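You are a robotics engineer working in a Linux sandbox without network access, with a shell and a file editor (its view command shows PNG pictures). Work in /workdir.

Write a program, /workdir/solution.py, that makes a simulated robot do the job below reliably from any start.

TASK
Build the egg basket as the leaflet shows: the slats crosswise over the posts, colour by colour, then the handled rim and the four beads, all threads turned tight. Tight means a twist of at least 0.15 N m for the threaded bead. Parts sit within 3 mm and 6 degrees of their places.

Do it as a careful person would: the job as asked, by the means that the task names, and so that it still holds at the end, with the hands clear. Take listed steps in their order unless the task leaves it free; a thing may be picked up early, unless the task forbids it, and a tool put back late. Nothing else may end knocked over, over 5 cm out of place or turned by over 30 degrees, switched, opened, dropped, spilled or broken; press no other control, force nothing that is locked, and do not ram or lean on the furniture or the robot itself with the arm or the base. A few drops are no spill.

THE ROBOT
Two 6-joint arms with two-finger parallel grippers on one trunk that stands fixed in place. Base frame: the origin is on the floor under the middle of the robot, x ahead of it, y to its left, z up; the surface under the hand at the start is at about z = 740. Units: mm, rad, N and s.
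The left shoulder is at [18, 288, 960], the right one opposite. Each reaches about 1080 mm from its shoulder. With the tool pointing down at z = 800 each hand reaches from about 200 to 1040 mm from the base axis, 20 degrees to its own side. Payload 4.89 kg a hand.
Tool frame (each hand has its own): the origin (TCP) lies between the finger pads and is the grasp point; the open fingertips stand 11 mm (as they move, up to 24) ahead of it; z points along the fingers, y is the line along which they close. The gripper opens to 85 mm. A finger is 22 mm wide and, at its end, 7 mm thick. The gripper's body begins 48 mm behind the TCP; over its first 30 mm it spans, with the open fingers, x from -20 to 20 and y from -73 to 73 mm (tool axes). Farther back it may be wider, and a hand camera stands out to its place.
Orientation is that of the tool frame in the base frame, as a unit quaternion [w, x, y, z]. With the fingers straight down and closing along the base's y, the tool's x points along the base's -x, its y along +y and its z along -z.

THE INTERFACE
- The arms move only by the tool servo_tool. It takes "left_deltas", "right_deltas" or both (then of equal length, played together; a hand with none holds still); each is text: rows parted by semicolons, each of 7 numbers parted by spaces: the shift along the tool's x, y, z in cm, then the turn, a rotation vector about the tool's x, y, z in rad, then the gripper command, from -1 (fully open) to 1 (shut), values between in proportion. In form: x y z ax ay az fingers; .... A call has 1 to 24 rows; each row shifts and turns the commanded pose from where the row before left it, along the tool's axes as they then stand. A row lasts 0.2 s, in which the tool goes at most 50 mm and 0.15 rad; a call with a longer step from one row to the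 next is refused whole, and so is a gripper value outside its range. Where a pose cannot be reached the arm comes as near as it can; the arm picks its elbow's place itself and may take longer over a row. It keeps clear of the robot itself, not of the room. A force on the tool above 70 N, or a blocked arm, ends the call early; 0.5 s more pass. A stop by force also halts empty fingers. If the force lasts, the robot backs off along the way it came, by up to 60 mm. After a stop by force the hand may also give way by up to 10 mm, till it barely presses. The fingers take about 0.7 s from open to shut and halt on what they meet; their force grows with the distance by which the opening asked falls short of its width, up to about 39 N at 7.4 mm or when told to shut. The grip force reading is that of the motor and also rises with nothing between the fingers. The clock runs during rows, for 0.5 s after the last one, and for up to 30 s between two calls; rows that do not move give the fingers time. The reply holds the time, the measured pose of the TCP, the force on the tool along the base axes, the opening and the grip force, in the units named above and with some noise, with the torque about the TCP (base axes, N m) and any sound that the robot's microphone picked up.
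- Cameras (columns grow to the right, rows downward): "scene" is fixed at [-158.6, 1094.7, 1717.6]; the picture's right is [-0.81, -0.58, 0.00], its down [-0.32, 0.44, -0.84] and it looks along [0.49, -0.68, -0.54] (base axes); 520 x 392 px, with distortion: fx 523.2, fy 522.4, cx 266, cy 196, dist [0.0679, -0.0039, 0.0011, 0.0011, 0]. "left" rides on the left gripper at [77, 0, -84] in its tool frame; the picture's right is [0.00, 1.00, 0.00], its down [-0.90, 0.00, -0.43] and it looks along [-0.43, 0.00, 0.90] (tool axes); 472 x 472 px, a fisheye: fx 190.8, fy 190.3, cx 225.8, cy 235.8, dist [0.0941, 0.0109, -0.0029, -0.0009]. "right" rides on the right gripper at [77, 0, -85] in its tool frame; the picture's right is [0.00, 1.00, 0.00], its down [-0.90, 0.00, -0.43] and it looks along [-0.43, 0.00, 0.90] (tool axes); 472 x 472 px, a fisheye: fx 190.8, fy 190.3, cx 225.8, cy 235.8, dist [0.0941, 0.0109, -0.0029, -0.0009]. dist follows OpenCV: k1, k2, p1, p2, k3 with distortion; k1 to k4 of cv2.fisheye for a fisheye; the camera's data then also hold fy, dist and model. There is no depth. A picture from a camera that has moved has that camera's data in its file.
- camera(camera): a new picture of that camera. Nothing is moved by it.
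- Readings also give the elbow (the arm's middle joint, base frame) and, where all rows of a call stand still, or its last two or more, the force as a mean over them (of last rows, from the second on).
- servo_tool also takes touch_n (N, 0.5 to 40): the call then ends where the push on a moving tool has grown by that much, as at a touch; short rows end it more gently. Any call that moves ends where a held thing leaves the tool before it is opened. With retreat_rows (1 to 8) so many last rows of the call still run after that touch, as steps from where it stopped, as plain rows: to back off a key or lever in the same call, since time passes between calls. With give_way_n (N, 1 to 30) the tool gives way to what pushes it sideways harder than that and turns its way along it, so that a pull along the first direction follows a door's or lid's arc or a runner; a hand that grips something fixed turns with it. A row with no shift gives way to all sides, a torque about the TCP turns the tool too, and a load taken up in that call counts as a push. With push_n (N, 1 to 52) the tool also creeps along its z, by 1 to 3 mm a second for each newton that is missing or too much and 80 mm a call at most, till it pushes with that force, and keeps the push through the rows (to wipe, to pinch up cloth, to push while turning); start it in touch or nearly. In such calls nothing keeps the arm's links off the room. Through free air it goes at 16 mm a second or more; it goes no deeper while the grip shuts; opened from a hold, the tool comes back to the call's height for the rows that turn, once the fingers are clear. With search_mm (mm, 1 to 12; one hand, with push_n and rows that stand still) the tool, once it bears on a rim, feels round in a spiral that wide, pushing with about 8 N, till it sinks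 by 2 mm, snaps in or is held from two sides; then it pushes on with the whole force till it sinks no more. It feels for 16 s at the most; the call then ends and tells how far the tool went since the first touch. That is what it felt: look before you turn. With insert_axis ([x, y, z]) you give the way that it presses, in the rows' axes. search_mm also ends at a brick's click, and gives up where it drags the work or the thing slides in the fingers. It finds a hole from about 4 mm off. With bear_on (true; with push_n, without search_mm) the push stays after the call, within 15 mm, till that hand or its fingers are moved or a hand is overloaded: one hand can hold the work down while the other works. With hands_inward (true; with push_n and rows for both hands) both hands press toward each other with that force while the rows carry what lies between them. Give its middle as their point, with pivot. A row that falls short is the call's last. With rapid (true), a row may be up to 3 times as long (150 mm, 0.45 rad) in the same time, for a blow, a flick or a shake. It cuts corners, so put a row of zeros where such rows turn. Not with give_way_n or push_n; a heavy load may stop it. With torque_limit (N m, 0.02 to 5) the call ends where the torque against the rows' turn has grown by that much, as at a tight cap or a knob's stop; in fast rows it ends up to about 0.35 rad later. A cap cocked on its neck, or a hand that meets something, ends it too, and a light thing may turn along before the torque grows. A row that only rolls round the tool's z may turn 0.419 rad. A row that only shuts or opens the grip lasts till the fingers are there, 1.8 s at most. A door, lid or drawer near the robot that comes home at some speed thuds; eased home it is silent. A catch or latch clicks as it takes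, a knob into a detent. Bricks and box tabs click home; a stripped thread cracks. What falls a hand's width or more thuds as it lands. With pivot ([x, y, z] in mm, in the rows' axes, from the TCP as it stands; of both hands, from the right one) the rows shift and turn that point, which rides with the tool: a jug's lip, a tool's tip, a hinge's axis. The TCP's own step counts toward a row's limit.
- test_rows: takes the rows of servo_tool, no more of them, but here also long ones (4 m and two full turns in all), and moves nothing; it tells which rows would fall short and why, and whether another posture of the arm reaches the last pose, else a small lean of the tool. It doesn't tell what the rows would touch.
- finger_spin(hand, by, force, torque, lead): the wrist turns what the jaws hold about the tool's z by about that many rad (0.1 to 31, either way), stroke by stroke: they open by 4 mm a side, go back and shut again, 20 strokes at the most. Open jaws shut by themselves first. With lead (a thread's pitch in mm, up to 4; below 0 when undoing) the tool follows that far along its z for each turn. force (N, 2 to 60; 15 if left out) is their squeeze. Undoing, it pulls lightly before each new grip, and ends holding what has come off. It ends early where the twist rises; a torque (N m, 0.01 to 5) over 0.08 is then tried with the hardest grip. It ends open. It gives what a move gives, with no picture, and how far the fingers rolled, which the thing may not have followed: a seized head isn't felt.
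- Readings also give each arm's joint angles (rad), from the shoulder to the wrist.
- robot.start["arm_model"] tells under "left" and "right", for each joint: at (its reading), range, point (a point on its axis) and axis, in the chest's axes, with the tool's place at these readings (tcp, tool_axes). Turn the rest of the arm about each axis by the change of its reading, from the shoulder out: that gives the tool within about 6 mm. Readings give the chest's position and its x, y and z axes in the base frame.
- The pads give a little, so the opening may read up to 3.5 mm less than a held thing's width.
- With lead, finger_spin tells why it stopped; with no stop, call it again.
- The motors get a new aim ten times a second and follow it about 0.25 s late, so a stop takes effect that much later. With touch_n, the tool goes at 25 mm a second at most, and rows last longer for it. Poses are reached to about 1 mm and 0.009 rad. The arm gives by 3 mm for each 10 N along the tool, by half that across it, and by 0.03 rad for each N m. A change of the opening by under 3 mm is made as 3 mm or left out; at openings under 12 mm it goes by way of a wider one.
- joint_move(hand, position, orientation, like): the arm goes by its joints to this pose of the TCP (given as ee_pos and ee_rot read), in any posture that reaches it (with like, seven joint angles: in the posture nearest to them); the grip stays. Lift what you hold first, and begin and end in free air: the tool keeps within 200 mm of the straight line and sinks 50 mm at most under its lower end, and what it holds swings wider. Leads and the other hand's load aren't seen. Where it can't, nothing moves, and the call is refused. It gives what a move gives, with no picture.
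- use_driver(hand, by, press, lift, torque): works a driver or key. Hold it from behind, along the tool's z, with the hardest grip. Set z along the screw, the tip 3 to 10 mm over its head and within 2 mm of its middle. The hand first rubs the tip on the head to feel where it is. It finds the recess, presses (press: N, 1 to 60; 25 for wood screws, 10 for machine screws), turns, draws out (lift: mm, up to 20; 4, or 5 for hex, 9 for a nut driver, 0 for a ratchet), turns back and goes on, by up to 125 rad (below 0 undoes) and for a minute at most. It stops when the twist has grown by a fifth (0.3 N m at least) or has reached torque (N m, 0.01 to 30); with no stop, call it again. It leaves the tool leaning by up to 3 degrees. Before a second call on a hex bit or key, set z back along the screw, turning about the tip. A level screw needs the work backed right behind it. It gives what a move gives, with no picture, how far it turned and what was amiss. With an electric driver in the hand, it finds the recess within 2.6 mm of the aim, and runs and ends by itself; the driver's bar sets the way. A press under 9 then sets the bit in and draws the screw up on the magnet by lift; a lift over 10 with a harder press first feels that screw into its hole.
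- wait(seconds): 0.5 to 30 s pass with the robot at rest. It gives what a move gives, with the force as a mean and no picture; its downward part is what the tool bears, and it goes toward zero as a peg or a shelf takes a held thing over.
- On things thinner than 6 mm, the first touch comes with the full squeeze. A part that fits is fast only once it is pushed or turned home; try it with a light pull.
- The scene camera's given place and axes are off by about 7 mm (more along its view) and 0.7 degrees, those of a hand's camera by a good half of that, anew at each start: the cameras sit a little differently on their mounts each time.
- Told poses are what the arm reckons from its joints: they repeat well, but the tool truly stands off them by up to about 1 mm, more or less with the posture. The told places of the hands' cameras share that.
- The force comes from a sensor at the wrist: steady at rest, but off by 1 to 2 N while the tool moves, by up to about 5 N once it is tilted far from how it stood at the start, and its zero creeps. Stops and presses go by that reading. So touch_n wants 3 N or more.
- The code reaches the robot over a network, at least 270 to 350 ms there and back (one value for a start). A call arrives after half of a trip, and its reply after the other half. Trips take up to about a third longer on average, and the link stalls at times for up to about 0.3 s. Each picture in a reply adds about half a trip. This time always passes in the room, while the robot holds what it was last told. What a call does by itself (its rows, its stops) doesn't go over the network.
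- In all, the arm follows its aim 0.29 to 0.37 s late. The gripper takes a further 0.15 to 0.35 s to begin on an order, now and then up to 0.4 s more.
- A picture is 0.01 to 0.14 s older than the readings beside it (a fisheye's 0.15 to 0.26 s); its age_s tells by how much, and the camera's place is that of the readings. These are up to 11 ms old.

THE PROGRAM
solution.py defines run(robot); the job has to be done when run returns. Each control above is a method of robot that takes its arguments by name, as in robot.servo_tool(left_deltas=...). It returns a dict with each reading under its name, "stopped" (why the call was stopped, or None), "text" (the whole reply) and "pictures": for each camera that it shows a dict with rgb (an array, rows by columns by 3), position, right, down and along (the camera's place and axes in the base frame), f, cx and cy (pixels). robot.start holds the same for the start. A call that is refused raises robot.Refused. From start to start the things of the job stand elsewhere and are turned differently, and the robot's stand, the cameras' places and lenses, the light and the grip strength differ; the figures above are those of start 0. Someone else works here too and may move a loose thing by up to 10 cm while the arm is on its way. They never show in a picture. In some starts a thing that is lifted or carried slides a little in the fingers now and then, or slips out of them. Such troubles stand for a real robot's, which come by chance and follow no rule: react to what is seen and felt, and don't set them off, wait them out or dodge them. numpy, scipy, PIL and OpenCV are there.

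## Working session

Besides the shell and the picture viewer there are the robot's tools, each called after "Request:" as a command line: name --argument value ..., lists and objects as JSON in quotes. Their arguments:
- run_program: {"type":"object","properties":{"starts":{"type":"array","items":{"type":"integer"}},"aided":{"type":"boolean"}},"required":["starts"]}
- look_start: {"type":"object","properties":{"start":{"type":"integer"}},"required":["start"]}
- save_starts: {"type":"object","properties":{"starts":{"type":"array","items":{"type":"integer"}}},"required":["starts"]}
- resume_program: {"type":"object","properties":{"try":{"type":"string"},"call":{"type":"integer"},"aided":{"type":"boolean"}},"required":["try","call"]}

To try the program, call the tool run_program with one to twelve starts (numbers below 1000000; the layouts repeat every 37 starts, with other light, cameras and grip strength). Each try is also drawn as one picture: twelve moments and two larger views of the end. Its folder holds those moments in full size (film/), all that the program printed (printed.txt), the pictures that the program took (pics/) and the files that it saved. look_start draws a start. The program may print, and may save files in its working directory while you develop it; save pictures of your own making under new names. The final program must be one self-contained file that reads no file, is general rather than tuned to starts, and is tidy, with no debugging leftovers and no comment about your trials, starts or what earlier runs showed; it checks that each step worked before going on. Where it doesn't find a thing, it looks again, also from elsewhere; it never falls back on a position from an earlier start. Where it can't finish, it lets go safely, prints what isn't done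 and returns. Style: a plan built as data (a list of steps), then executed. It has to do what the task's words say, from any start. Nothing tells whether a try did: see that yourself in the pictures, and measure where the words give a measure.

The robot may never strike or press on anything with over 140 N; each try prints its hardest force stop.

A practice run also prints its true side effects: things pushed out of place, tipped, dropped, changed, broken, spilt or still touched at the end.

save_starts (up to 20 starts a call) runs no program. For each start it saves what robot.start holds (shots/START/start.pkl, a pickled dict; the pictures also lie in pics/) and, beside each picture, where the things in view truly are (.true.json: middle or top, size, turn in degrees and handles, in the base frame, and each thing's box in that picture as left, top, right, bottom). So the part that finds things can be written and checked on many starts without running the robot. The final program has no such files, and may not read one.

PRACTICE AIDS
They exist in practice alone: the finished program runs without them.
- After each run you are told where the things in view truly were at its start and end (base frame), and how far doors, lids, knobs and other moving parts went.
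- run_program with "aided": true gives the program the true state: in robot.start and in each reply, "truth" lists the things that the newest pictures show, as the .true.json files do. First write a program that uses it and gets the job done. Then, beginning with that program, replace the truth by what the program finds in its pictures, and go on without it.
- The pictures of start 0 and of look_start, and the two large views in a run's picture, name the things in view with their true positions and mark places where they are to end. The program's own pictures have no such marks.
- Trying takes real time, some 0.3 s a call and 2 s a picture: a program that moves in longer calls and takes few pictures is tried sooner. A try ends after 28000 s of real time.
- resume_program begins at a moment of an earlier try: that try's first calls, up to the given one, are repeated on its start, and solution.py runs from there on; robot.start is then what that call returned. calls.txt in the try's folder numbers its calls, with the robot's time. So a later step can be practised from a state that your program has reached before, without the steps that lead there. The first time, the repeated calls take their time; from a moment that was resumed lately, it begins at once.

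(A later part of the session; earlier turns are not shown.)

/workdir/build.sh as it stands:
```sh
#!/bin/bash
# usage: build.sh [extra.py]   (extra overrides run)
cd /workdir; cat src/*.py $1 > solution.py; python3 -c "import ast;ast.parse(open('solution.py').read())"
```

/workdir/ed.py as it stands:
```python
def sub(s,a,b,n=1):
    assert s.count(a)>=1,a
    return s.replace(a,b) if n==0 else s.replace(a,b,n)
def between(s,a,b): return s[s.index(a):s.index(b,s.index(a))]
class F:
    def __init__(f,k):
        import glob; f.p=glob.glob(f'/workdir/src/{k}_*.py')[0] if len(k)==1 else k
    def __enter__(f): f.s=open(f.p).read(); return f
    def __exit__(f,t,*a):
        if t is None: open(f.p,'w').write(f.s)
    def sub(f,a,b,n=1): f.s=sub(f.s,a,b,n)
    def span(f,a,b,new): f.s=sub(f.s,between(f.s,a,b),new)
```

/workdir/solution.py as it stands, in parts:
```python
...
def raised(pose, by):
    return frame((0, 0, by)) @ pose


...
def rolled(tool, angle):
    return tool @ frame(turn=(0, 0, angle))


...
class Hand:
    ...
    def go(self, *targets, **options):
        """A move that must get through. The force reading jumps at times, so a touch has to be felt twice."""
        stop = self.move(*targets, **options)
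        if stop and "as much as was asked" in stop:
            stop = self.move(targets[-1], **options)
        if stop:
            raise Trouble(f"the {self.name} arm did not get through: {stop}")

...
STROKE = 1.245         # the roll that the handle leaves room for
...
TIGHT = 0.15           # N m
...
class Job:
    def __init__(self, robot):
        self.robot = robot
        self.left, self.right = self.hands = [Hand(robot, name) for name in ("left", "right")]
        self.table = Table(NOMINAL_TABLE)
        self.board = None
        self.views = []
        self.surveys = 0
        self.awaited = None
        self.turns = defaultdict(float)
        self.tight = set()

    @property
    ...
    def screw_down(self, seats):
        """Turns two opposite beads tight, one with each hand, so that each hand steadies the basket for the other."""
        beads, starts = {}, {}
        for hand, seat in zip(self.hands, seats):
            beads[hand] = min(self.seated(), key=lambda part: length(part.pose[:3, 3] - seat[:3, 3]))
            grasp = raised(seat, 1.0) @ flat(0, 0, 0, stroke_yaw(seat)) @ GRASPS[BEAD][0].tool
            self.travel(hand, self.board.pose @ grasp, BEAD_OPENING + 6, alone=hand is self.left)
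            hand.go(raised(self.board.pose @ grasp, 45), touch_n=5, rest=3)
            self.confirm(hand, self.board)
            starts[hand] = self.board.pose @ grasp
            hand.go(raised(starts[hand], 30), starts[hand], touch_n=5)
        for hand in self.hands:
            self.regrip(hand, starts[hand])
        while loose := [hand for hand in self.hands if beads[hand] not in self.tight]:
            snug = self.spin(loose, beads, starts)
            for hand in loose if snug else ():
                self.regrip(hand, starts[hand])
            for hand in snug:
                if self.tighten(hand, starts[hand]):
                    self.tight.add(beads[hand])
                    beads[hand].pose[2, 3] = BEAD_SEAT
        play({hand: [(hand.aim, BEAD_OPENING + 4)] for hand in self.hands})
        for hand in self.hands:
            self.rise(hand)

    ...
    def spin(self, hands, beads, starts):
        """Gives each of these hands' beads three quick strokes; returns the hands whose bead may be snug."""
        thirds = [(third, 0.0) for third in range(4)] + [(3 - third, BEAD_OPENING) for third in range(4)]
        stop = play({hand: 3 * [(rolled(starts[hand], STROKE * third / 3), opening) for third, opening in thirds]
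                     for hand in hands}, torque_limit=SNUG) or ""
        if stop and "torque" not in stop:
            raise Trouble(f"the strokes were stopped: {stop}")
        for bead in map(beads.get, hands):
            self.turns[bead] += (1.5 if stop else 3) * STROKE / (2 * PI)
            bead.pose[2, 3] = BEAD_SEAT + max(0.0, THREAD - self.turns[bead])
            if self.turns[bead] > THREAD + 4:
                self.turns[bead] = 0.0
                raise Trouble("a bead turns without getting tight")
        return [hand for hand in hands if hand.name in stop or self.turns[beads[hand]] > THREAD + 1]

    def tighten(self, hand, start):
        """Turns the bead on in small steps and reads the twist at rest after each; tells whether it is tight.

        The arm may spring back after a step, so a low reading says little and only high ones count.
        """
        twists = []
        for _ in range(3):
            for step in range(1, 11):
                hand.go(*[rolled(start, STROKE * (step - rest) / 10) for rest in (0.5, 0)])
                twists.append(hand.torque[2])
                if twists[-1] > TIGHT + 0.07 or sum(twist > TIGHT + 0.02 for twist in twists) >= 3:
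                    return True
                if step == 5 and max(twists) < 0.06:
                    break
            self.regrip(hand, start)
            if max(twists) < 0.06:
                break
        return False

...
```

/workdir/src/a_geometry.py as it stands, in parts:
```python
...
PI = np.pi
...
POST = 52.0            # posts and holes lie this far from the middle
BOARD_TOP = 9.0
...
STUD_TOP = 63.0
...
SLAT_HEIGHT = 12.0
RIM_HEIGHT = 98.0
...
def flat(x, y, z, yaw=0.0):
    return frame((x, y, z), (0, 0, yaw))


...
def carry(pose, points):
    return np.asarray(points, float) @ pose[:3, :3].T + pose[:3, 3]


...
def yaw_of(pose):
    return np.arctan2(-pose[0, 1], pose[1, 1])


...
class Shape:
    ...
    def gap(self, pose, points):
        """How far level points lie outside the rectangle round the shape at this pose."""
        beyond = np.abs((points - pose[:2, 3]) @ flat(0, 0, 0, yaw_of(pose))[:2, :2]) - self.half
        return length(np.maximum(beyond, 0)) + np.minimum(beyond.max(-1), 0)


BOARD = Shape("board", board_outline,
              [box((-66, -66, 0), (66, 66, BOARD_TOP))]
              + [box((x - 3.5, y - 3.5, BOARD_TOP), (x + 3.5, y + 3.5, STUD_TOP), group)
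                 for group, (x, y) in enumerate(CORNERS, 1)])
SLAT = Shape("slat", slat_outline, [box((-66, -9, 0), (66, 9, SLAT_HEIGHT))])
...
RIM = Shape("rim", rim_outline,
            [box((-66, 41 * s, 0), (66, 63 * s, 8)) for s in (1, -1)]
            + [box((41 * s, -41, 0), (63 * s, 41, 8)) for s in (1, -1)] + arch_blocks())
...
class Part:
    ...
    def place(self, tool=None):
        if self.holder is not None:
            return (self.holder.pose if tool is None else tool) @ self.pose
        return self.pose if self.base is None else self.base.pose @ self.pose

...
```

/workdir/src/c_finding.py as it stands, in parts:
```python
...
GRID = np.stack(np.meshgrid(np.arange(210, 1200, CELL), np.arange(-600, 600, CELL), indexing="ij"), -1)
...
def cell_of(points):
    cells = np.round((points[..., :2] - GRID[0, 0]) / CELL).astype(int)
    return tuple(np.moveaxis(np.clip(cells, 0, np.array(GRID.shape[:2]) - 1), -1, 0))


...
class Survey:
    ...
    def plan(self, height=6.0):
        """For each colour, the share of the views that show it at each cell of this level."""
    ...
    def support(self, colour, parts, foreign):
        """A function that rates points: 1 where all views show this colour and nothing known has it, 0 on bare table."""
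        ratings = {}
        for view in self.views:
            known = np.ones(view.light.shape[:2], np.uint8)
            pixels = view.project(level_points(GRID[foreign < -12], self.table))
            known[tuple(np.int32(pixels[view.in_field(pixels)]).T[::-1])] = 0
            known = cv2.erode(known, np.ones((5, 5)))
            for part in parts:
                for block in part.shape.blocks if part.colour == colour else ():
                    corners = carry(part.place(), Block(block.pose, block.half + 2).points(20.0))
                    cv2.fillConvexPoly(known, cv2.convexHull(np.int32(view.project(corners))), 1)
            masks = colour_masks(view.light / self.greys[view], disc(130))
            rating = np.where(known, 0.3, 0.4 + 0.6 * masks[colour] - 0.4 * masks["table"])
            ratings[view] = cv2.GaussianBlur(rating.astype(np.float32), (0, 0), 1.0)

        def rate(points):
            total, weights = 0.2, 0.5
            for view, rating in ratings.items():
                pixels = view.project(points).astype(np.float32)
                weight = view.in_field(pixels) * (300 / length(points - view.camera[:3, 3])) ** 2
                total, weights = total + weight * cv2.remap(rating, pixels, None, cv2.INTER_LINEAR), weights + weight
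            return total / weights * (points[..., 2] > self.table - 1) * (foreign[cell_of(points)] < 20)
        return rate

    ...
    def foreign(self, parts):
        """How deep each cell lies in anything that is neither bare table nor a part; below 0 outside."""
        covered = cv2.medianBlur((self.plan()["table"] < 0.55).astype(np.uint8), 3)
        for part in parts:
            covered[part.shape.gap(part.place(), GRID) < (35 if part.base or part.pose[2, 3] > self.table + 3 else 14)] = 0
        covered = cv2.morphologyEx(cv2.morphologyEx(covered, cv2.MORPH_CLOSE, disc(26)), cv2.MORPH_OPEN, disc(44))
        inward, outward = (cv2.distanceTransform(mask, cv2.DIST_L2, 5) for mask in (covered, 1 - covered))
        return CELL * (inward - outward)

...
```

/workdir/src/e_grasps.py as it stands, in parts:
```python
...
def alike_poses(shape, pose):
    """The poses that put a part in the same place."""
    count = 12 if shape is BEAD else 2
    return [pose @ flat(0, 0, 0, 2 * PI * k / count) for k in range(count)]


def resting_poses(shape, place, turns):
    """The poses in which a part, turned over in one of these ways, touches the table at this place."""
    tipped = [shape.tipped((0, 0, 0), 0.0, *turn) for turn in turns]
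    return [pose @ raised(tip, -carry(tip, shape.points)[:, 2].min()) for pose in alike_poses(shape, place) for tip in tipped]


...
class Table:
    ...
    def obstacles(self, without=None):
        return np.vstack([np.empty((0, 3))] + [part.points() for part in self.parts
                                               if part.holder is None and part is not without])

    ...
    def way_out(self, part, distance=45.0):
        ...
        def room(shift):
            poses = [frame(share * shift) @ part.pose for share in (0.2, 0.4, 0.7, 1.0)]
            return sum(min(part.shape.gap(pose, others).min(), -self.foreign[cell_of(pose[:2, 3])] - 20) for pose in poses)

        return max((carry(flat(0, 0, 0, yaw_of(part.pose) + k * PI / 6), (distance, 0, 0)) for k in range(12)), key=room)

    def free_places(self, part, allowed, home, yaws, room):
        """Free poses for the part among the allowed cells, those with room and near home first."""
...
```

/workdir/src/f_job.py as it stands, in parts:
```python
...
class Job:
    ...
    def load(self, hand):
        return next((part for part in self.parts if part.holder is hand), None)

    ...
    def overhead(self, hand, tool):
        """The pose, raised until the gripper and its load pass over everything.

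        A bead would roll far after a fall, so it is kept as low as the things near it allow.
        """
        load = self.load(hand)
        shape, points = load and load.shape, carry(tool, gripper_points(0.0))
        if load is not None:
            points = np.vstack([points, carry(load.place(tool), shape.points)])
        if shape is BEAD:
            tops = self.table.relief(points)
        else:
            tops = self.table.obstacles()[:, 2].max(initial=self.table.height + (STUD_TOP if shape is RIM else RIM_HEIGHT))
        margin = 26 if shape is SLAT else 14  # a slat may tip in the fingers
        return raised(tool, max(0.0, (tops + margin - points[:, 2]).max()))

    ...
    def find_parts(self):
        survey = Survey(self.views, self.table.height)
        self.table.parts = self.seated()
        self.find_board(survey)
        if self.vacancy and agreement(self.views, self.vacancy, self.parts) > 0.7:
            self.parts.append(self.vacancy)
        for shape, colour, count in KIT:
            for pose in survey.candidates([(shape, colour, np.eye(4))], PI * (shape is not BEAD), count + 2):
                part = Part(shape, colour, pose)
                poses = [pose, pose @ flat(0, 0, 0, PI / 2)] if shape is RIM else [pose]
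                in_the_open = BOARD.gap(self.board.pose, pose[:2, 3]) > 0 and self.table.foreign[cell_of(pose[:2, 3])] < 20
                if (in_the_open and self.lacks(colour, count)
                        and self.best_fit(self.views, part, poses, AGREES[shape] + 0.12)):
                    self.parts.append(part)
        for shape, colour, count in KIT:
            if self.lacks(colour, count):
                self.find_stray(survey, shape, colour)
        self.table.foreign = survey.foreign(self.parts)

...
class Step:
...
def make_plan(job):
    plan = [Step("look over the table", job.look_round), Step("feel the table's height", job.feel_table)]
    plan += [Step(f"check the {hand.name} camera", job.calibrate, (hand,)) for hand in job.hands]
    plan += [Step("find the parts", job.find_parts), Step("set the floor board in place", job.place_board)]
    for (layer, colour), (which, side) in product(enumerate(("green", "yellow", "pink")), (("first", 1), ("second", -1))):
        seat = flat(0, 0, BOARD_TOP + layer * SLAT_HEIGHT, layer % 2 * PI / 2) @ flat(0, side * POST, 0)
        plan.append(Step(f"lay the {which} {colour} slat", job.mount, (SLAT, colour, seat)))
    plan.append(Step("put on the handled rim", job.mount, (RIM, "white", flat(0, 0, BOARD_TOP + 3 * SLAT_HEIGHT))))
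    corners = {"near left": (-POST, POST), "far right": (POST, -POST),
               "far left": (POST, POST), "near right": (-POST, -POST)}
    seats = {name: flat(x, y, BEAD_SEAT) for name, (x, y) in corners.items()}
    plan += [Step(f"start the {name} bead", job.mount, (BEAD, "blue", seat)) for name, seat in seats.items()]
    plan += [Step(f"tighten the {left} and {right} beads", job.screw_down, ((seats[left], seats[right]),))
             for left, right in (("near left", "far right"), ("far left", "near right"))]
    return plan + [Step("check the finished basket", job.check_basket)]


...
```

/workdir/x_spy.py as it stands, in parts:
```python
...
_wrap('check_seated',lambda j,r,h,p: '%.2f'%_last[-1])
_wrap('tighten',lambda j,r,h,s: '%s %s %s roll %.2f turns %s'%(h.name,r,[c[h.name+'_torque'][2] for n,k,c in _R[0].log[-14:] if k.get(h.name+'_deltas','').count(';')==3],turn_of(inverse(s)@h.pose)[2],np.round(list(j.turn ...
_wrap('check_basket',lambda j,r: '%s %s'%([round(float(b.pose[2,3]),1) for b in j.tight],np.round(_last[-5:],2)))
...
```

```bash
cd /workdir && python3 - <<'EOF'
import pickle,glob,numpy as np,re
for f in sorted(glob.glob('runs/01[357]_*/log2.pkl')):
    log,st=pickle.load(open(f,'rb'))
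    ks=[k for k,v in st.items() if v[0].startswith('tighten')]
    if not ks: continue
    first=min(ks); out=[]
    for h in('left','right'):
        z=[c[h+'_torque'][2] for n,k,c in log[first:] if n=='servo_tool' and c[h+'_grip_width']>31 and not c['stopped']]
        w=[c[h+'_gripper_force'] for n,k,c in log[first:] if n=='servo_tool' and 22<c[h+'_grip_width']<28]
        out.append('%s zero %.3f grip %.0f'%(h[0],np.mean(z),np.median(w)))
    T=[max(eval(re.search(r'True (\[.*?\])',l).group(1))) for l in open(f.replace('log2.pkl','diag.txt')) if re.search('tighten (left|right) True',l)]
    print(f[5:-9],*out,T)
EOF
grep -h "tighten \(left\|right\) " runs/013_start{6,7,9}/diag.txt | cut -c1-150
```

```text
013_start0 l zero -0.005 grip 39 r zero -0.017 grip 39 [0.26, 0.25, 0.23, 0.32]
013_start1 l zero 0.007 grip 27 r zero -0.002 grip 27 [0.29, 0.23, 0.23, 0.23]
013_start11 l zero 0.005 grip 20 r zero 0.029 grip 20 [0.18, 0.19, 0.18, 0.2]
013_start6 l zero 0.014 grip 25 r zero -0.017 grip 25 [0.21, 0.19, 0.2, 0.21]
013_start7 l zero -0.021 grip 39 r zero 0.011 grip 39 [0.27, 0.32, 0.27, 0.33]
013_start9 l zero 0.002 grip 45 r zero -0.014 grip 45 [0.24, 0.22, 0.28, 0.37]
015_start0 l zero -0.014 grip nan r zero -0.018 grip nan []
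015_start6 l zero 0.034 grip nan r zero -0.016 grip nan []
015_start9 l zero -0.018 grip nan r zero -0.024 grip nan []
017_start2 l zero -0.005 grip 33 r zero 0.009 grip 33 [0.26, 0.23, 0.23, 0.25]
017_start4 l zero -0.009 grip 44 r zero 0.016 grip 44 [0.31, 0.24, 0.28, 0.26]
017_start5 l zero -0.003 grip 43 r zero -0.012 grip 43 [0.23, 0.23, 0.26, 0.24]
017_start7 l zero 0.004 grip 39 r zero 0.019 grip 39 [0.3, 0.32, 0.27, 0.26]
[327 780]   tighten left True [0.19, 0.14, 0.08, 0.05, 0.03, 0.21, 0.15, 0.12, 0.06, -0.03, 0.17] roll 0.25 turns [6.2 6.2 0.  0. ]
[370 854]   tighten right False [-0.02, 0.13, 0.11, 0.11, 0.05, 0.01, 0.09, 0.11, 0.11, 0.08] roll 0.00 turns [6.2 6.5 0.  0. ]
[408 921]   tighten right True [0.15, 0.1, 0.1, 0.04, -0.01, 0.17, 0.09, 0.1, 0.04, 0.01, 0.19] roll 0.99 turns [6.2 6.8 0.  0. ]
[445 1068]   tighten left True [0.19, 0.17, 0.11, 0.06, -0.02, 0.2] roll 0.75 turns [6.2 6.8 6.2 6.2]
[485 1138]   tighten right True [0.16, 0.13, 0.03, 0.01, 0.16, 0.17, 0.1, 0.09, -0.01, 0.1, 0.21] roll 1.24 turns [6.2 6.8 6.2 6.5]
[294 674]   tighten left False [0.0, -0.01, 0.01, 0.0, -0.01] roll 0.01 turns [1.5 1.5 0.  0. ]
[312 766]   tighten left True [0.13, 0.19, 0.27] roll 0.36 turns [6.5 6.5 0.  0. ]
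[321 781]   tighten right True [0.09, 0.14, 0.21, 0.18, 0.32] roll 0.62 turns [6.5 6.8 0.  0. ]
[356 905]   tighten left False [0.0, 0.01, -0.02, -0.01, -0.01] roll 0.00 turns [6.5 6.8 3.9 3.9]
[368 952]   tighten left True [0.22, 0.27] roll 0.24 turns [6.5 6.8 5.9 5.9]
[375 971]   tighten right True [0.12, 0.33] roll 0.24 turns [6.5 6.8 5.9 6.8]
[332 805]   tighten right True [-0.01, 0.05, 0.08, 0.08, 0.08, 0.14, 0.21, 0.24] roll 0.86 turns [6.2 6.2 0.  0. ]
[341 820]   tighten left True [0.22, 0.17, 0.07, 0.13, 0.18] roll 0.62 turns [6.5 6.2 0.  0. ]
[373 965]   tighten left True [0.28] roll 0.11 turns [6.5 6.2 6.2 6.2]
[382 981]   tighten right True [0.14, 0.12, 0.06, 0.19, 0.37] roll 0.61 turns [6.5 6.2 6.2 6.5]
numpy/_core/fromnumeric.py:3860: RuntimeWarning: Mean of empty slice.
  return _methods._mean(a, axis=axis, dtype=dtype,
numpy/_core/_methods.py:144: RuntimeWarning: invalid value encountered in scalar divide
  ret = ret.dtype.type(ret / rcount)
```

```bash
cd /workdir && python3 - <<'EOF'
import pickle,glob,numpy as np,re
for r in('013_start11','013_start6'):
    log,st=pickle.load(open(f'runs/{r}/log2.pkl','rb'))
    first=min(k for k,v in st.items() if v[0].startswith('tighten'))
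    line=''
    for i,(n,k,c) in enumerate(log[first:],first):
        if n!='servo_tool': continue
        hs=[h for h in('left','right') if h+'_deltas' in k]
        rows=k[hs[0]+'_deltas'].count(';')+1
        if rows==4 and len(hs)==1 and c[hs[0]+'_grip_width']<28: line+=' %s%.0f'%(hs[0][0],100*c[hs[0]+'_torque'][2])
        elif 'torque_limit' in k: line+=' S'+('!' if c['stopped'] else '')
        elif line[-1:]!='|': line+=' |'
    print(r,line)
EOF
```

```text
013_start11  | S S S S S S S S S S S! | l10 l10 l7 l4 l19 l15 l10 l6 l3 l18 | l15 l10 l8 l1 l11 l16 l12 l4 l1 l17 S! | r11 r3 r7 r22 r12 r12 r8 r7 r15 r16 | r11 r-1 r1 r16 r15 r10 r8 r4 r15 r15 | r10 r8 r2 r17 r16 r11 r8 r8 r13 r16 | S! | r13 r11 r5 r5 r19 r13 r11 r8 r6 r18 | r16 r12 r11 r-1 r18 | S S S S S S S S S S! | r3 r2 r3 r3 r2 | S S! | l13 l8 l0 l17 l12 l10 l8 l1 l16 l16 | l12 l11 l4 l18 l18 S! | r20 r13 r7 r6 r20 r15 r11 r8 r3 r20 |
013_start6  | S S S S S S S S S S S! | l12 l15 l10 l7 l2 l13 l15 l14 l9 l3 | l8 l19 l14 l8 l5 l3 l21 l15 l12 l6 | l-3 l17 S! | r10 r16 r12 r4 r2 r-3 r14 r14 r9 r3 | r-2 r18 r14 r9 r4 r1 r16 r14 r9 r4 | r-2 r13 r11 r11 r5 r1 r9 r11 r11 r8 | S! | r2 r6 r15 r11 r7 r3 r2 r18 r14 r9 | r3 r-3 r16 r12 r1 r3 r-3 r15 r10 r10 | r4 r-1 r17 r9 r10 r4 r1 r19 | S S S S S S S S S S S! | l19 l17 l11 l6 l-2 l20 S! | r2 r2 r14 r13 r12 r7 r-3 r0 r19 r13 | r7 r3 r-1 r16 r13 r12 r5 r-10 r15 r16 | r13 r3 r1 r16 r17 r10 r9 r-1 r10 r21 |
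```

```bash
cd /workdir && python3 - <<'EOF'
from ed import *
with F('f') as f:
    f.sub('''        self.tight = set()
''','''        self.idle_twists = defaultdict(list)  # what each wrist reads with nothing held
        self.tight = set()
''')
    f.sub('''            hand.go(raised(starts[hand], 30), starts[hand], touch_n=5)
''','''            self.idle_twists[hand].append(hand.torque[2])
            hand.go(raised(starts[hand], 30), starts[hand], touch_n=5)
''')
    f.sub('''        for bead in map(beads.get, hands):
            self.turns[bead] +=''','''        for hand in hands:
            bead = beads[hand]
            if not stop:
                self.idle_twists[hand].append(hand.torque[2])
            self.turns[bead] +=''')
    f.span('''        The arm may spring back after a step''','''                if step == 5''','''        A low reading says little, since the fingers may slip. The high ones must together pass the mark
        by a surplus, which shrinks from stroke to stroke because a weak grip only just gets there.
        """
        zero, twists = np.median(self.idle_twists[hand][-10:]), []
        for surplus in (0.08, 0.05, 0.02, 0.005):
            for step in range(1, 11):
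                hand.go(*[rolled(start, STROKE * (step - rest) / 10) for rest in (0.5, 0)])
                twists.append(hand.torque[2] - zero)
                if sum(max(0.0, twist - TIGHT) for twist in twists) > surplus:
                    return True
''')
EOF
./build.sh; awk 'length>120{print FILENAME": "FNR": "length}' src/*.py; python3 -m pyflakes solution.py; python3 - <<'EOF'
import re,ast
s=open('/workdir/solution.py').read()
t=ast.parse(s)
names=set()
for n in ast.walk(t):
    if isinstance(n,(ast.FunctionDef,ast.ClassDef)): names.add(n.name)
    if isinstance(n,ast.Name) and isinstance(n.ctx,ast.Store): names.add(n.id)
    if isinstance(n,ast.Attribute) and isinstance(n.ctx,ast.Store): names.add(n.attr)
    if isinstance(n,ast.arg): names.add(n.arg)
    if isinstance(n,ast.alias): names.add((n.asname or n.name))
print([n for n in names if len(re.findall(r'\b'+re.escape(n)+r'\b',s))<2])
EOF
```

```text
src/c_finding.py: 78: 121
src/c_finding.py: 125: 123
src/e_grasps.py: 71: 126
src/e_grasps.py: 195: 123
src/e_grasps.py: 197: 121
src/f_job.py: 87: 123
src/f_job.py: 174: 123
src/f_job.py: 630: 122
['__str__']
python3.13: No module named pyflakes
```

```bash
cd /workdir && for r in runs/01[2-8]_*; do n=$(grep -c "held thing left\|has slid\|slipped" $r/printed.txt); if [ $n -gt 0 ]; then echo "== $r"; grep -h "held thing left\|has slid\|slipped" $r/printed.txt | sed 's/the [a-z]* arm did not get through: stopped in//; s/; the commanded.*//' ; fi; done; grep -c "take .* wood board" runs/01[2-8]_*/diag.txt | tr '\n' ' ' | sed 's/runs\///g; s/\/diag.txt//g'
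```

```text
== runs/012_start3
start the far right bead: the blue bead has slid in the fingers
== runs/013_start11
put on the handled rim:  row 10 (left hand): the held thing left the tool
== runs/013_start5
lay the first green slat:  row 3 (right hand): the held thing left the tool
lay the first green slat:  row 10 (left hand): the held thing left the tool
== runs/013_start8
start the far left bead:  row 10 (right hand): the held thing left the tool
start the far left bead: the blue bead has slid in the fingers
== runs/015_start6
start the far left bead: the blue bead has slid in the fingers
== runs/017_start2
lay the second yellow slat:  row 7 (left hand): the held thing left the tool
lay the first pink slat: the pink slat slipped out of the fingers
== runs/017_start4
lay the second green slat: the green slat slipped out of the fingers
== runs/017_start5
put on the handled rim:  row 7 (left hand): the held thing left the tool
== runs/018_start3
lay the second green slat:  row 6 (right hand): the held thing left the tool
lay the second yellow slat:  row 10 (left hand): the held thing left the tool
lay the second pink slat:  row 10 (right hand): the held thing left the tool
== runs/018_start42
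lay the first pink slat:  row 8 (left hand): the held thing left the tool
put on the handled rim:  row 6 (left hand): the held thing left the tool
== runs/018_start47
lay the second green slat:  row 8 (left hand): the held thing left the tool
012_start10:1 012_start2:1 012_start3:1 012_start4:1 013_start0:1 013_start1:1 013_start11:1 013_start5:1 013_start6:1 013_start7:1 013_start8:1 013_start9:1 014_start9:0 015_start0:1 015_start1:1 015_start6:1 015_start9:1 016_start1:0 017_start1:1 017_start2:1 017_start3:1 017_start4:1 017_start5:1 017_start7:1 018_start3:1 018_start37:1 018_start38:1 018_start39:1 018_start41:1 018_start42:1 018_start44:1 018_start45:1 018_start46:1 018_start47:1 
```

```bash
cd /workdir && python3 - <<'EOF'
from ed import *
with F('c') as f:
    f.sub('''        """A function that rates points: 1 where all views show this colour and nothing known has it, 0 on bare table."""''','''        """A function that rates points: 1 where the views show this colour on nothing known, 0 on bare table."""''')
    f.sub('''            covered[part.shape.gap(part.place(), GRID) < (35 if part.base or part.pose[2, 3] > self.table + 3 else 14)] = 0''','''            margin = 35 if part.base or part.pose[2, 3] > self.table + 3 else 14
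            covered[part.shape.gap(part.place(), GRID) < margin] = 0''')
with F('e') as f:
    f.sub('''    return [pose @ raised(tip, -carry(tip, shape.points)[:, 2].min()) for pose in alike_poses(shape, place) for tip in tipped]''','''    touching = [raised(pose, -carry(pose, shape.points)[:, 2].min()) for pose in tipped]
    return [spot @ pose for spot, pose in product(alike_poses(shape, place), touching)]''')
    f.sub('''            return sum(min(part.shape.gap(pose, others).min(), -self.foreign[cell_of(pose[:2, 3])] - 20) for pose in poses)

        return max((carry(flat(0, 0, 0, yaw_of(part.pose) + k * PI / 6), (distance, 0, 0)) for k in range(12)), key=room)''','''            return sum(min(part.shape.gap(pose, others).min(), -self.foreign[cell_of(pose[:2, 3])] - 20)
                       for pose in poses)

        headings = yaw_of(part.pose) + np.arange(12) * PI / 6
        return max((distance * np.array([np.cos(heading), np.sin(heading), 0]) for heading in headings), key=room)''')
with F('f') as f:
    f.sub('''            tops = self.table.obstacles()[:, 2].max(initial=self.table.height + (STUD_TOP if shape is RIM else RIM_HEIGHT))''','''            least = self.table.height + (STUD_TOP if shape is RIM else RIM_HEIGHT)
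            tops = self.table.obstacles()[:, 2].max(initial=least)''')
    f.sub('''                in_the_open = BOARD.gap(self.board.pose, pose[:2, 3]) > 0 and self.table.foreign[cell_of(pose[:2, 3])] < 20
''','''                spot = pose[:2, 3]
                in_the_open = BOARD.gap(self.board.pose, spot) > 0 and self.table.foreign[cell_of(spot)] < 20
''')
    f.sub('''    for (layer, colour), (which, side) in product(enumerate(("green", "yellow", "pink")), (("first", 1), ("second", -1))):
        seat = flat(0, 0, BOARD_TOP + layer * SLAT_HEIGHT, layer % 2 * PI / 2) @ flat(0, side * POST, 0)
        plan.append(Step(f"lay the {which} {colour} slat", job.mount, (SLAT, colour, seat)))''','''    for layer, colour in enumerate(("green", "yellow", "pink")):
        for which, side in (("first", 1), ("second", -1)):
            seat = flat(0, 0, BOARD_TOP + layer * SLAT_HEIGHT, layer % 2 * PI / 2) @ flat(0, side * POST, 0)
            plan.append(Step(f"lay the {which} {colour} slat", job.mount, (SLAT, colour, seat)))''')
with F('x_spy.py') as f:
    f.sub("""'%s %s %s roll %.2f turns %s'%(h.name,r,[c[h.name+'_torque'][2] for n,k,c in _R[0].log[-14:]""","""'%s %s zero %.3f %s roll %.2f turns %s'%(h.name,r,np.median(j.idle_twists[h][-10:]),[c[h.name+'_torque'][2] for n,k,c in _R[0].log[-14:]""")
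EOF
awk 'length>120{print FILENAME": "FNR": "length}' src/*.py; ./build.sh x_spy.py
```

```text
(no output)
```

Request:
run_program --starts '[12,13,14,15,16,17,18,19,20,21,22,23]'

```text
start 12: the program ran to its end; ended at 1161 s after 493 calls; force stops 0; side effects: none; picture: runs/019_start12/film.png
truly, at the start (base frame, mm): basket floor board middle [642.0, 25.0, 771.0], turned -117.0 degrees; basket slat middle [673.0, 159.0, 746.0], turned 179.0 degrees; basket slat middle [761.0, -292.0, 746.0], turned 176.0 degrees; basket slat middle [661.0, -143.0, 746.0], turned 163.0 degrees; basket slat middle [734.0, 334.0, 746.0], turned -145.0 degrees; basket slat middle [729.0, 248.0, 746.0], turned 1.0 degrees; basket slat middle [797.0, -84.0, 746.0], turned 94.0 degrees; handled basket rim middle [912.0, 224.0, 789.0], turned -83.0 degrees; threaded bead middle [776.0, 83.0, 752.0], turned -159.0 degrees; threaded bead middle [913.0, -25.0, 752.0], turned 142.0 degrees; threaded bead middle [866.0, -199.0, 752.0], turned 152.0 degrees; threaded bead middle [840.0, 26.0, 752.0], turned 55.0 degrees
truly, at the end (base frame, mm): basket floor board middle [591.0, -1.0, 771.0], turned 177.0 degrees; basket slat middle [588.0, -53.0, 755.0], turned 177.0 degrees; basket slat middle [593.0, 50.0, 755.0], turned 177.0 degrees; basket slat middle [642.0, -4.0, 767.0], turned -93.0 degrees; basket slat middle [538.0, 1.0, 767.0], turned 87.0 degrees; basket slat middle [593.0, 50.0, 779.0], turned -3.0 degrees; basket slat middle [588.0, -54.0, 779.0], turned -3.0 degrees; handled basket rim middle [590.0, -1.0, 834.0], turned -3.0 degrees; threaded bead middle [542.0, 53.0, 805.0], turned 161.0 degrees; threaded bead middle [537.0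, -51.0, 805.0], turned -159.0 degrees; threaded bead middle [641.0, -56.0, 805.0], turned -139.0 degrees; threaded bead middle [645.0, 48.0, 805.0], turned -23.0 degrees
start the near right bead: the blue bead does not go over the posts
The basket is built and all four beads are tight.

start 13: the program ran to its end; ended at 1137 s after 449 calls; force stops 0; side effects: none; picture: runs/019_start13/film.png
truly, at the start (base frame, mm): basket floor board middle [581.0, 3.0, 771.0], turned 177.0 degrees; basket slat middle [744.0, -13.0, 746.0], turned -160.0 degrees; basket slat middle [655.0, -288.0, 746.0], turned -141.0 degrees; basket slat middle [608.0, -120.0, 746.0], turned -178.0 degrees; basket slat middle [657.0, 317.0, 746.0], turned 49.0 degrees; basket slat middle [648.0, 175.0, 746.0], turned -180.0 degrees; basket slat middle [652.0, -199.0, 746.0], turned 8.0 degrees; handled basket rim middle [814.0, 205.0, 789.0], turned -85.0 degrees; threaded bead middle [801.0, -89.0, 752.0], turned -4.0 degrees; threaded bead middle [800.0, -186.0, 752.0], turned -95.0 degrees; threaded bead middle [757.0, -270.0, 752.0], turned -35.0 degrees; threaded bead middle [850.0, -141.0, 752.0], turned 12.0 degrees; basket leaflet middle [996.0, -48.0, 873.0], turned -90.0 degrees
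truly, at the end (base frame, mm): basket floor board middle [580.0, 3.0, 771.0], turned 174.0 degrees; basket slat middle [575.0, -49.0, 755.0], turned 174.0 degrees; basket slat middle [586.0, 54.0, 755.0], turned 174.0 degrees; basket slat middle [632.0, -2.0, 767.0], turned -96.0 degrees; basket slat middle [528.0, 9.0, 767.0], turned -96.0 degrees; basket slat middle [586.0, 55.0, 779.0], turned 174.0 degrees; basket slat middle [575.0, -48.0, 779.0], turned -6.0 degrees; handled basket rim middle [580.0, 3.0, 834.0], turned -6.0 degrees; threaded bead middle [523.0, -43.0, 805.0], turned 20.0 degrees; threaded bead middle [627.0, -54.0, 805.0], turned -30.0 degrees; threaded bead middle [534.0, 60.0, 805.0], turned -115.0 degrees; threaded bead middle [637.0, 49.0, 805.0], turned -102.0 degrees
lay the first yellow slat: the yellow slat is not where it was
lay the first pink slat: the left arm did not get through: stopped in row 10 (left hand): the held thing left the tool; the commanded pose is now the measured one
start the near left bead: the blue bead has slid in the fingers
The basket is built and all four beads are tight.

start 14: the program ran to its end; ended at 1199 s after 454 calls; force stops 0; side effects: none; picture: runs/019_start14/film.png
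truly, at the start (base frame, mm): basket floor board middle [748.0, -27.0, 771.0], turned 47.0 degrees; basket slat middle [790.0, 115.0, 746.0], turned 7.0 degrees; basket slat middle [690.0, -326.0, 746.0], turned 175.0 degrees; basket slat middle [771.0, -184.0, 746.0], turned 6.0 degrees; basket slat middle [856.0, 262.0, 746.0], turned 110.0 degrees; basket slat middle [669.0, 196.0, 746.0], turned 101.0 degrees; basket slat middle [738.0, -244.0, 746.0], turned -9.0 degrees; handled basket rim middle [982.0, 245.0, 789.0], turned 171.0 degrees; threaded bead middle [896.0, -7.0, 752.0], turned 15.0 degrees; threaded bead middle [930.0, -233.0, 752.0], turned -84.0 degrees; threaded bead middle [902.0, -140.0, 752.0], turned 66.0 degrees; threaded bead middle [872.0, -228.0, 752.0], turned -91.0 degrees
truly, at the end (base frame, mm): basket floor board middle [591.0, -4.0, 771.0], turned -1.0 degrees; basket slat middle [592.0, 49.0, 755.0], turned 0.0 degrees; basket slat middle [590.0, -56.0, 755.0], turned 179.0 degrees; basket slat middle [642.0, -5.0, 767.0], turned 89.0 degrees; basket slat middle [539.0, -4.0, 767.0], turned 89.0 degrees; basket slat middle [590.0, -56.0, 779.0], turned 180.0 degrees; basket slat middle [592.0, 48.0, 779.0], turned -1.0 degrees; handled basket rim middle [591.0, -4.0, 834.0], turned 180.0 degrees; threaded bead middle [538.0, -55.0, 805.0], turned 9.0 degrees; threaded bead middle [642.0, -56.0, 805.0], turned -11.0 degrees; threaded bead middle [644.0, 48.0, 805.0], turned -39.0 degrees; threaded bead middle [540.0, 49.0, 805.0], turned -155.0 degrees
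lay the first green slat: the right arm did not get through: stopped in row 4 (right hand): the held thing left the tool; the commanded pose is now the measured one
lay the first yellow slat: the yellow slat is not where it was
The basket is built and all four beads are tight.

start 15: the program ran to its end; ended at 1103 s after 434 calls; force stops 0; side effects: none; picture: runs/019_start15/film.png
truly, at the start (base frame, mm): basket floor board middle [768.0, 31.0, 771.0], turned -4.0 degrees; basket slat middle [584.0, 110.0, 746.0], turned -172.0 degrees; basket slat middle [595.0, -264.0, 746.0], turned 20.0 degrees; basket slat middle [570.0, -113.0, 746.0], turned -28.0 degrees; basket slat middle [678.0, 299.0, 746.0], turned 5.0 degrees; basket slat middle [733.0, 136.0, 746.0], turned -4.0 degrees; basket slat middle [756.0, -198.0, 746.0], turned 10.0 degrees; handled basket rim middle [854.0, 250.0, 789.0], turned 92.0 degrees; threaded bead middle [900.0, -7.0, 752.0], turned 136.0 degrees; threaded bead middle [841.0, -262.0, 752.0], turned 178.0 degrees; threaded bead middle [785.0, -285.0, 752.0], turned -28.0 degrees; threaded bead middle [886.0, -84.0, 752.0], turned 8.0 degrees
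truly, at the end (base frame, mm): basket floor board middle [689.0, -14.0, 771.0], turned -2.0 degrees; basket slat middle [687.0, -66.0, 755.0], turned 178.0 degrees; basket slat middle [691.0, 38.0, 755.0], turned -2.0 degrees; basket slat middle [740.0, -16.0, 767.0], turned 88.0 degrees; basket slat middle [636.0, -12.0, 767.0], turned -93.0 degrees; basket slat middle [691.0, 38.0, 779.0], turned -3.0 degrees; basket slat middle [686.0, -66.0, 779.0], turned -2.0 degrees; handled basket rim middle [688.0, -14.0, 834.0], turned 177.0 degrees; threaded bead middle [635.0, -63.0, 805.0], turned -163.0 degrees; threaded bead middle [738.0, -68.0, 805.0], turned -116.0 degrees; threaded bead middle [639.0, 41.0, 805.0], turned -93.0 degrees; threaded bead middle [743.0, 36.0, 805.0], turned -106.0 degrees; pincushion middle [713.0, 640.0, 758.0], turned 90.0 degrees
lay the first green slat: the green slat is not where it was
The basket is built and all four beads are tight.

start 16: the program ran to its end; ended at 1229 s after 471 calls; force stops 0; side effects: none; picture: runs/019_start16/film.png
truly, at the start (base frame, mm): basket floor board middle [736.0, 18.0, 771.0], turned 179.0 degrees; basket slat middle [790.0, 143.0, 746.0], turned 7.0 degrees; basket slat middle [748.0, -376.0, 746.0], turned 122.0 degrees; basket slat middle [737.0, -120.0, 746.0], turned -11.0 degrees; basket slat middle [768.0, 255.0, 746.0], turned -7.0 degrees; basket slat middle [707.0, 199.0, 746.0], turned 6.0 degrees; basket slat middle [747.0, -180.0, 746.0], turned 7.0 degrees; handled basket rim middle [942.0, 240.0, 789.0], turned -94.0 degrees; threaded bead middle [903.0, 19.0, 752.0], turned -110.0 degrees; threaded bead middle [883.0, -102.0, 752.0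], turned 78.0 degrees; threaded bead middle [855.0, -177.0, 752.0], turned 100.0 degrees; threaded bead middle [941.0, -113.0, 752.0], turned -80.0 degrees
truly, at the end (base frame, mm): basket floor board middle [574.0, 0.0, 771.0], turned 178.0 degrees; basket slat middle [572.0, -52.0, 755.0], turned -2.0 degrees; basket slat middle [575.0, 52.0, 755.0], turned 178.0 degrees; basket slat middle [625.0, -1.0, 767.0], turned 88.0 degrees; basket slat middle [521.0, 2.0, 767.0], turned -92.0 degrees; basket slat middle [575.0, 52.0, 779.0], turned -2.0 degrees; basket slat middle [572.0, -52.0, 779.0], turned -2.0 degrees; handled basket rim middle [574.0, 0.0, 834.0], turned 178.0 degrees; threaded bead middle [627.0, 51.0, 805.0], turned 172.0 degrees; threaded bead middle [624.0, -53.0, 805.0], turned 149.0 degrees; threaded bead middle [523.0, 54.0, 805.0], turned 34.0 degrees; threaded bead middle [520.0, -50.0, 805.0], turned -91.0 degrees; pincushion middle [763.0, 640.0, 758.0], turned 90.0 degrees
lay the first pink slat: the pink slat is not where it was
The basket is built and all four beads are tight.

start 17: the program ran to its end; ended at 1206 s after 477 calls; force stops 0; side effects: none; picture: runs/019_start17/film.png
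truly, at the start (base frame, mm): basket floor board middle [775.0, 47.0, 771.0], turned -92.0 degrees; basket slat middle [843.0, 160.0, 746.0], turned -11.0 degrees; basket slat middle [624.0, -240.0, 746.0], turned 105.0 degrees; basket slat middle [785.0, -73.0, 746.0], turned -16.0 degrees; basket slat middle [764.0, 301.0, 746.0], turned -10.0 degrees; basket slat middle [607.0, 141.0, 746.0], turned 12.0 degrees; basket slat middle [773.0, -143.0, 746.0], turned 12.0 degrees; handled basket rim middle [1000.0, 241.0, 789.0], turned -84.0 degrees; threaded bead middle [958.0, -62.0, 752.0], turned -97.0 degrees; threaded bead middle [791.0, -218.0, 752.0], turned -87.0 degrees; threaded bead middle [893.0, -178.0, 752.0], turned 44.0 degrees; threaded bead middle [885.0, -109.0, 752.0], turned -36.0 degrees
truly, at the end (base frame, mm): basket floor board middle [585.0, 3.0, 771.0], turned 178.0 degrees; basket slat middle [588.0, 55.0, 755.0], turned -2.0 degrees; basket slat middle [584.0, -50.0, 755.0], turned 178.0 degrees; basket slat middle [637.0, 1.0, 767.0], turned 88.0 degrees; basket slat middle [533.0, 5.0, 767.0], turned -92.0 degrees; basket slat middle [588.0, 54.0, 779.0], turned -2.0 degrees; basket slat middle [584.0, -50.0, 779.0], turned -2.0 degrees; handled basket rim middle [586.0, 2.0, 834.0], turned -2.0 degrees; threaded bead middle [531.0, -48.0, 805.0], turned -74.0 degrees; threaded bead middle [535.0, 56.0, 805.0], turned -150.0 degrees; threaded bead middle [635.0, -51.0, 805.0], turned 113.0 degrees; threaded bead middle [639.0, 53.0, 805.0], turned -143.0 degrees
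lay the second green slat: the right arm did not get through: stopped in row 9 (right hand): the held thing left the tool; the commanded pose is now the measured one
put on the handled rim: the left arm did not get through: stopped in row 5 (left hand): the held thing left the tool; the commanded pose is now the measured one
The basket is built and all four beads are tight.

start 18: the program ran to its end; ended at 984 s after 383 calls; force stops 0; side effects: none; picture: runs/019_start18/film.png
truly, at the start (base frame, mm): basket floor board middle [686.0, -41.0, 771.0], turned -3.0 degrees; basket slat middle [522.0, -7.0, 746.0], turned 134.0 degrees; basket slat middle [577.0, -277.0, 746.0], turned 6.0 degrees; basket slat middle [565.0, -150.0, 746.0], turned -171.0 degrees; basket slat middle [688.0, 227.0, 746.0], turned 135.0 degrees; basket slat middle [671.0, 98.0, 746.0], turned -140.0 degrees; basket slat middle [638.0, -207.0, 746.0], turned -12.0 degrees; handled basket rim middle [849.0, 195.0, 789.0], turned -69.0 degrees; threaded bead middle [807.0, -84.0, 752.0], turned -81.0 degrees; threaded bead middle [731.0, -304.0, 752.0], turned 6.0 degrees; threaded bead middle [851.0, -320.0, 752.0], turned 157.0 degrees; threaded bead middle [766.0, -176.0, 752.0], turned 130.0 degrees
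truly, at the end (base frame, mm): basket floor board middle [684.0, -43.0, 771.0], turned -5.0 degrees; basket slat middle [680.0, -95.0, 755.0], turned 175.0 degrees; basket slat middle [689.0, 9.0, 755.0], turned -5.0 degrees; basket slat middle [632.0, -38.0, 767.0], turned -96.0 degrees; basket slat middle [735.0, -48.0, 767.0], turned 84.0 degrees; basket slat middle [679.0, -95.0, 779.0], turned 175.0 degrees; basket slat middle [689.0, 8.0, 779.0], turned -5.0 degrees; handled basket rim middle [684.0, -43.0, 834.0], turned -6.0 degrees; threaded bead middle [628.0, -90.0, 805.0], turned -84.0 degrees; threaded bead middle [731.0, -100.0, 805.0], turned 77.0 degrees; threaded bead middle [637.0, 14.0, 805.0], turned 87.0 degrees; threaded bead middle [741.0, 4.0, 805.0], turned 18.0 degrees
The basket is built and all four beads are tight.

start 19: the program ran to its end; ended at 1171 s after 450 calls; force stops 0; side effects: none; picture: runs/019_start19/film.png
truly, at the start (base frame, mm): basket floor board middle [689.0, 13.0, 771.0], turned 87.0 degrees; basket slat middle [598.0, 154.0, 746.0], turned -7.0 degrees; basket slat middle [638.0, -316.0, 746.0], turned -32.0 degrees; basket slat middle [509.0, 13.0, 746.0], turned 26.0 degrees; basket slat middle [521.0, 224.0, 746.0], turned -26.0 degrees; basket slat middle [701.0, 208.0, 746.0], turned 96.0 degrees; basket slat middle [616.0, -204.0, 746.0], turned -18.0 degrees; handled basket rim middle [810.0, 221.0, 789.0], turned -87.0 degrees; threaded bead middle [718.0, -126.0, 752.0], turned 159.0 degrees; threaded bead middle [778.0, -191.0, 752.0], turned 70.0 degrees; threaded bead middle [772.0, -256.0, 752.0], turned 151.0 degrees; threaded bead middle [795.0, -94.0, 752.0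], turned 172.0 degrees; basket leaflet middle [971.0, -96.0, 873.0], turned -93.0 degrees
truly, at the end (base frame, mm): basket floor board middle [692.0, 15.0, 771.0], turned -1.0 degrees; basket slat middle [692.0, 67.0, 755.0], turned -1.0 degrees; basket slat middle [690.0, -37.0, 755.0], turned -1.0 degrees; basket slat middle [743.0, 13.0, 767.0], turned 90.0 degrees; basket slat middle [640.0, 15.0, 767.0], turned -91.0 degrees; basket slat middle [690.0, -37.0, 779.0], turned 179.0 degrees; basket slat middle [692.0, 67.0, 779.0], turned -1.0 degrees; handled basket rim middle [692.0, 15.0, 834.0], turned -1.0 degrees; threaded bead middle [744.0, 66.0, 805.0], turned 86.0 degrees; threaded bead middle [743.0, -38.0, 805.0], turned -111.0 degrees; threaded bead middle [640.0, 67.0, 805.0], turned 84.0 degrees; threaded bead middle [639.0, -37.0, 805.0], turned -159.0 degrees
start the far right bead: the blue bead has slid in the fingers
The basket is built and all four beads are tight.

start 20: the program ran to its end; ended at 1393 s after 572 calls; force stops 0; side effects: none; picture: runs/019_start20/film.png
truly, at the start (base frame, mm): basket floor board middle [815.0, -18.0, 771.0], turned 122.0 degrees; basket slat middle [614.0, -18.0, 746.0], turned -138.0 degrees; basket slat middle [493.0, -263.0, 746.0], turned 27.0 degrees; basket slat middle [618.0, -105.0, 746.0], turned -172.0 degrees; basket slat middle [635.0, 242.0, 746.0], turned 39.0 degrees; basket slat middle [618.0, 76.0, 746.0], turned -3.0 degrees; basket slat middle [622.0, -160.0, 746.0], turned -2.0 degrees; handled basket rim middle [861.0, 191.0, 789.0], turned -83.0 degrees; threaded bead middle [750.0, -145.0, 752.0], turned 143.0 degrees; threaded bead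 middle [823.0, -259.0, 752.0], turned 23.0 degrees; threaded bead middle [702.0, -256.0, 752.0], turned 72.0 degrees; threaded bead middle [883.0, -220.0, 752.0], turned -8.0 degrees
truly, at the end (base frame, mm): basket floor board middle [469.0, -14.0, 771.0], turned 169.0 degrees; basket slat middle [458.0, -66.0, 755.0], turned 169.0 degrees; basket slat middle [479.0, 36.0, 755.0], turned -11.0 degrees; basket slat middle [519.0, -25.0, 767.0], turned -101.0 degrees; basket slat middle [418.0, -4.0, 767.0], turned -101.0 degrees; basket slat middle [458.0, -66.0, 779.0], turned -12.0 degrees; basket slat middle [479.0, 37.0, 779.0], turned -11.0 degrees; handled basket rim middle [469.0, -14.0, 834.0], turned -11.0 degrees; threaded bead middle [408.0, -55.0, 805.0], turned 162.0 degrees; threaded bead middle [428.0, 47.0, 805.0], turned -44.0 degrees; threaded bead middle [510.0, -76.0, 805.0], turned 141.0 degrees; threaded bead middle [530.0, 26.0, 805.0], turned -127.0 degrees
lay the first pink slat: the pink slat is not where it was
The basket is built and all four beads are tight.

start 21: the program ran to its end; ended at 960 s after 373 calls; force stops 0; side effects: none; picture: runs/019_start21/film.png
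truly, at the start (base frame, mm): basket floor board middle [699.0, -76.0, 771.0], turned -159.0 degrees; basket slat middle [742.0, 43.0, 746.0], turned 6.0 degrees; basket slat middle [650.0, -360.0, 746.0], turned -21.0 degrees; basket slat middle [833.0, -213.0, 746.0], turned 5.0 degrees; basket slat middle [690.0, 192.0, 746.0], turned -143.0 degrees; basket slat middle [875.0, -31.0, 746.0], turned 24.0 degrees; basket slat middle [641.0, -240.0, 746.0], turned -23.0 degrees; handled basket rim middle [905.0, 147.0, 789.0], turned -95.0 degrees; threaded bead middle [894.0, -115.0, 752.0], turned -16.0 degrees; threaded bead middle [883.0, -289.0, 752.0], turned -41.0 degrees; threaded bead middle [787.0, -379.0, 752.0], turned 130.0 degrees; threaded bead middle [937.0, -226.0, 752.0], turned 72.0 degrees
truly, at the end (base frame, mm): basket floor board middle [551.0, -4.0, 771.0], turned 178.0 degrees; basket slat middle [550.0, -56.0, 755.0], turned -2.0 degrees; basket slat middle [554.0, 48.0, 755.0], turned -2.0 degrees; basket slat middle [499.0, -2.0, 767.0], turned 88.0 degrees; basket slat middle [603.0, -5.0, 767.0], turned 88.0 degrees; basket slat middle [549.0, -56.0, 779.0], turned -2.0 degrees; basket slat middle [553.0, 48.0, 779.0], turned -2.0 degrees; handled basket rim middle [551.0, -4.0, 834.0], turned -2.0 degrees; threaded bead middle [498.0, -54.0, 805.0], turned 13.0 degrees; threaded bead middle [602.0, -58.0, 805.0], turned 32.0 degrees; threaded bead middle [501.0, 50.0, 805.0], turned 64.0 degrees; threaded bead middle [605.0, 46.0, 805.0], turned -39.0 degrees
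The basket is built and all four beads are tight.

start 22: the program ran to its end; ended at 1007 s after 391 calls; force stops 0; side effects: none; picture: runs/019_start22/film.png
truly, at the start (base frame, mm): basket floor board middle [528.0, 14.0, 771.0], turned 58.0 degrees; basket slat middle [627.0, 145.0, 746.0], turned -5.0 degrees; basket slat middle [661.0, -303.0, 746.0], turned 93.0 degrees; basket slat middle [616.0, -124.0, 746.0], turned 18.0 degrees; basket slat middle [510.0, 320.0, 746.0], turned -64.0 degrees; basket slat middle [711.0, 94.0, 746.0], turned -1.0 degrees; basket slat middle [623.0, -208.0, 746.0], turned 2.0 degrees; handled basket rim middle [838.0, 305.0, 789.0], turned -103.0 degrees; threaded bead middle [716.0, -88.0, 752.0], turned 74.0 degrees; threaded bead middle [795.0, -116.0, 752.0], turned -65.0 degrees; threaded bead middle [729.0, -197.0, 752.0], turned -44.0 degrees; threaded bead middle [794.0, -241.0, 752.0], turned -28.0 degrees
truly, at the end (base frame, mm): basket floor board middle [543.0, -5.0, 771.0], turned -1.0 degrees; basket slat middle [544.0, 47.0, 755.0], turned -1.0 degrees; basket slat middle [543.0, -57.0, 755.0], turned 179.0 degrees; basket slat middle [595.0, -6.0, 767.0], turned 89.0 degrees; basket slat middle [491.0, -4.0, 767.0], turned -91.0 degrees; basket slat middle [542.0, -56.0, 779.0], turned -1.0 degrees; basket slat middle [544.0, 48.0, 779.0], turned -1.0 degrees; handled basket rim middle [544.0, -5.0, 834.0], turned 179.0 degrees; threaded bead middle [596.0, 47.0, 805.0], turned -3.0 degrees; threaded bead middle [491.0, -56.0, 805.0], turned -53.0 degrees; threaded bead middle [595.0, -57.0, 805.0], turned 26.0 degrees; threaded bead middle [492.0, 48.0, 805.0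], turned -97.0 degrees; pincushion middle [663.0, 640.0, 758.0], turned 90.0 degrees
The basket is built and all four beads are tight.

start 23: the program ran to its end; ended at 1204 s after 462 calls; force stops 0; side effects: none; picture: runs/019_start23/film.png
truly, at the start (base frame, mm): basket floor board middle [732.0, -72.0, 771.0], turned 79.0 degrees; basket slat middle [703.0, 35.0, 746.0], turned -2.0 degrees; basket slat middle [536.0, -371.0, 746.0], turned -117.0 degrees; basket slat middle [773.0, -206.0, 746.0], turned 10.0 degrees; basket slat middle [732.0, 202.0, 746.0], turned -7.0 degrees; basket slat middle [682.0, 119.0, 746.0], turned 29.0 degrees; basket slat middle [741.0, -289.0, 746.0], turned 30.0 degrees; handled basket rim middle [910.0, 126.0, 789.0], turned -89.0 degrees; threaded bead middle [910.0, -83.0, 752.0], turned 109.0 degrees; threaded bead middle [869.0, -223.0, 752.0], turned 88.0 degrees; threaded bead middle [681.0, -415.0, 752.0], turned -139.0 degrees; threaded bead middle [892.0, -291.0, 752.0], turned 106.0 degrees
truly, at the end (base frame, mm): basket floor board middle [523.0, -13.0, 771.0], turned 0.0 degrees; basket slat middle [523.0, -65.0, 755.0], turned 0.0 degrees; basket slat middle [523.0, 39.0, 755.0], turned -180.0 degrees; basket slat middle [471.0, -13.0, 767.0], turned 90.0 degrees; basket slat middle [574.0, -13.0, 767.0], turned -90.0 degrees; basket slat middle [523.0, -65.0, 779.0], turned 0.0 degrees; basket slat middle [523.0, 38.0, 779.0], turned 0.0 degrees; handled basket rim middle [522.0, -14.0, 834.0], turned 0.0 degrees; threaded bead middle [471.0, -65.0, 805.0], turned 140.0 degrees; threaded bead middle [575.0, -65.0, 805.0], turned 163.0 degrees; threaded bead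 middle [471.0, 39.0, 805.0], turned 157.0 degrees; threaded bead middle [575.0, 39.0, 805.0], turned 126.0 degrees
lay the second yellow slat: the yellow slat is not where it was
start the far right bead: the blue bead has slid in the fingers
The basket is built and all four beads are tight.
```

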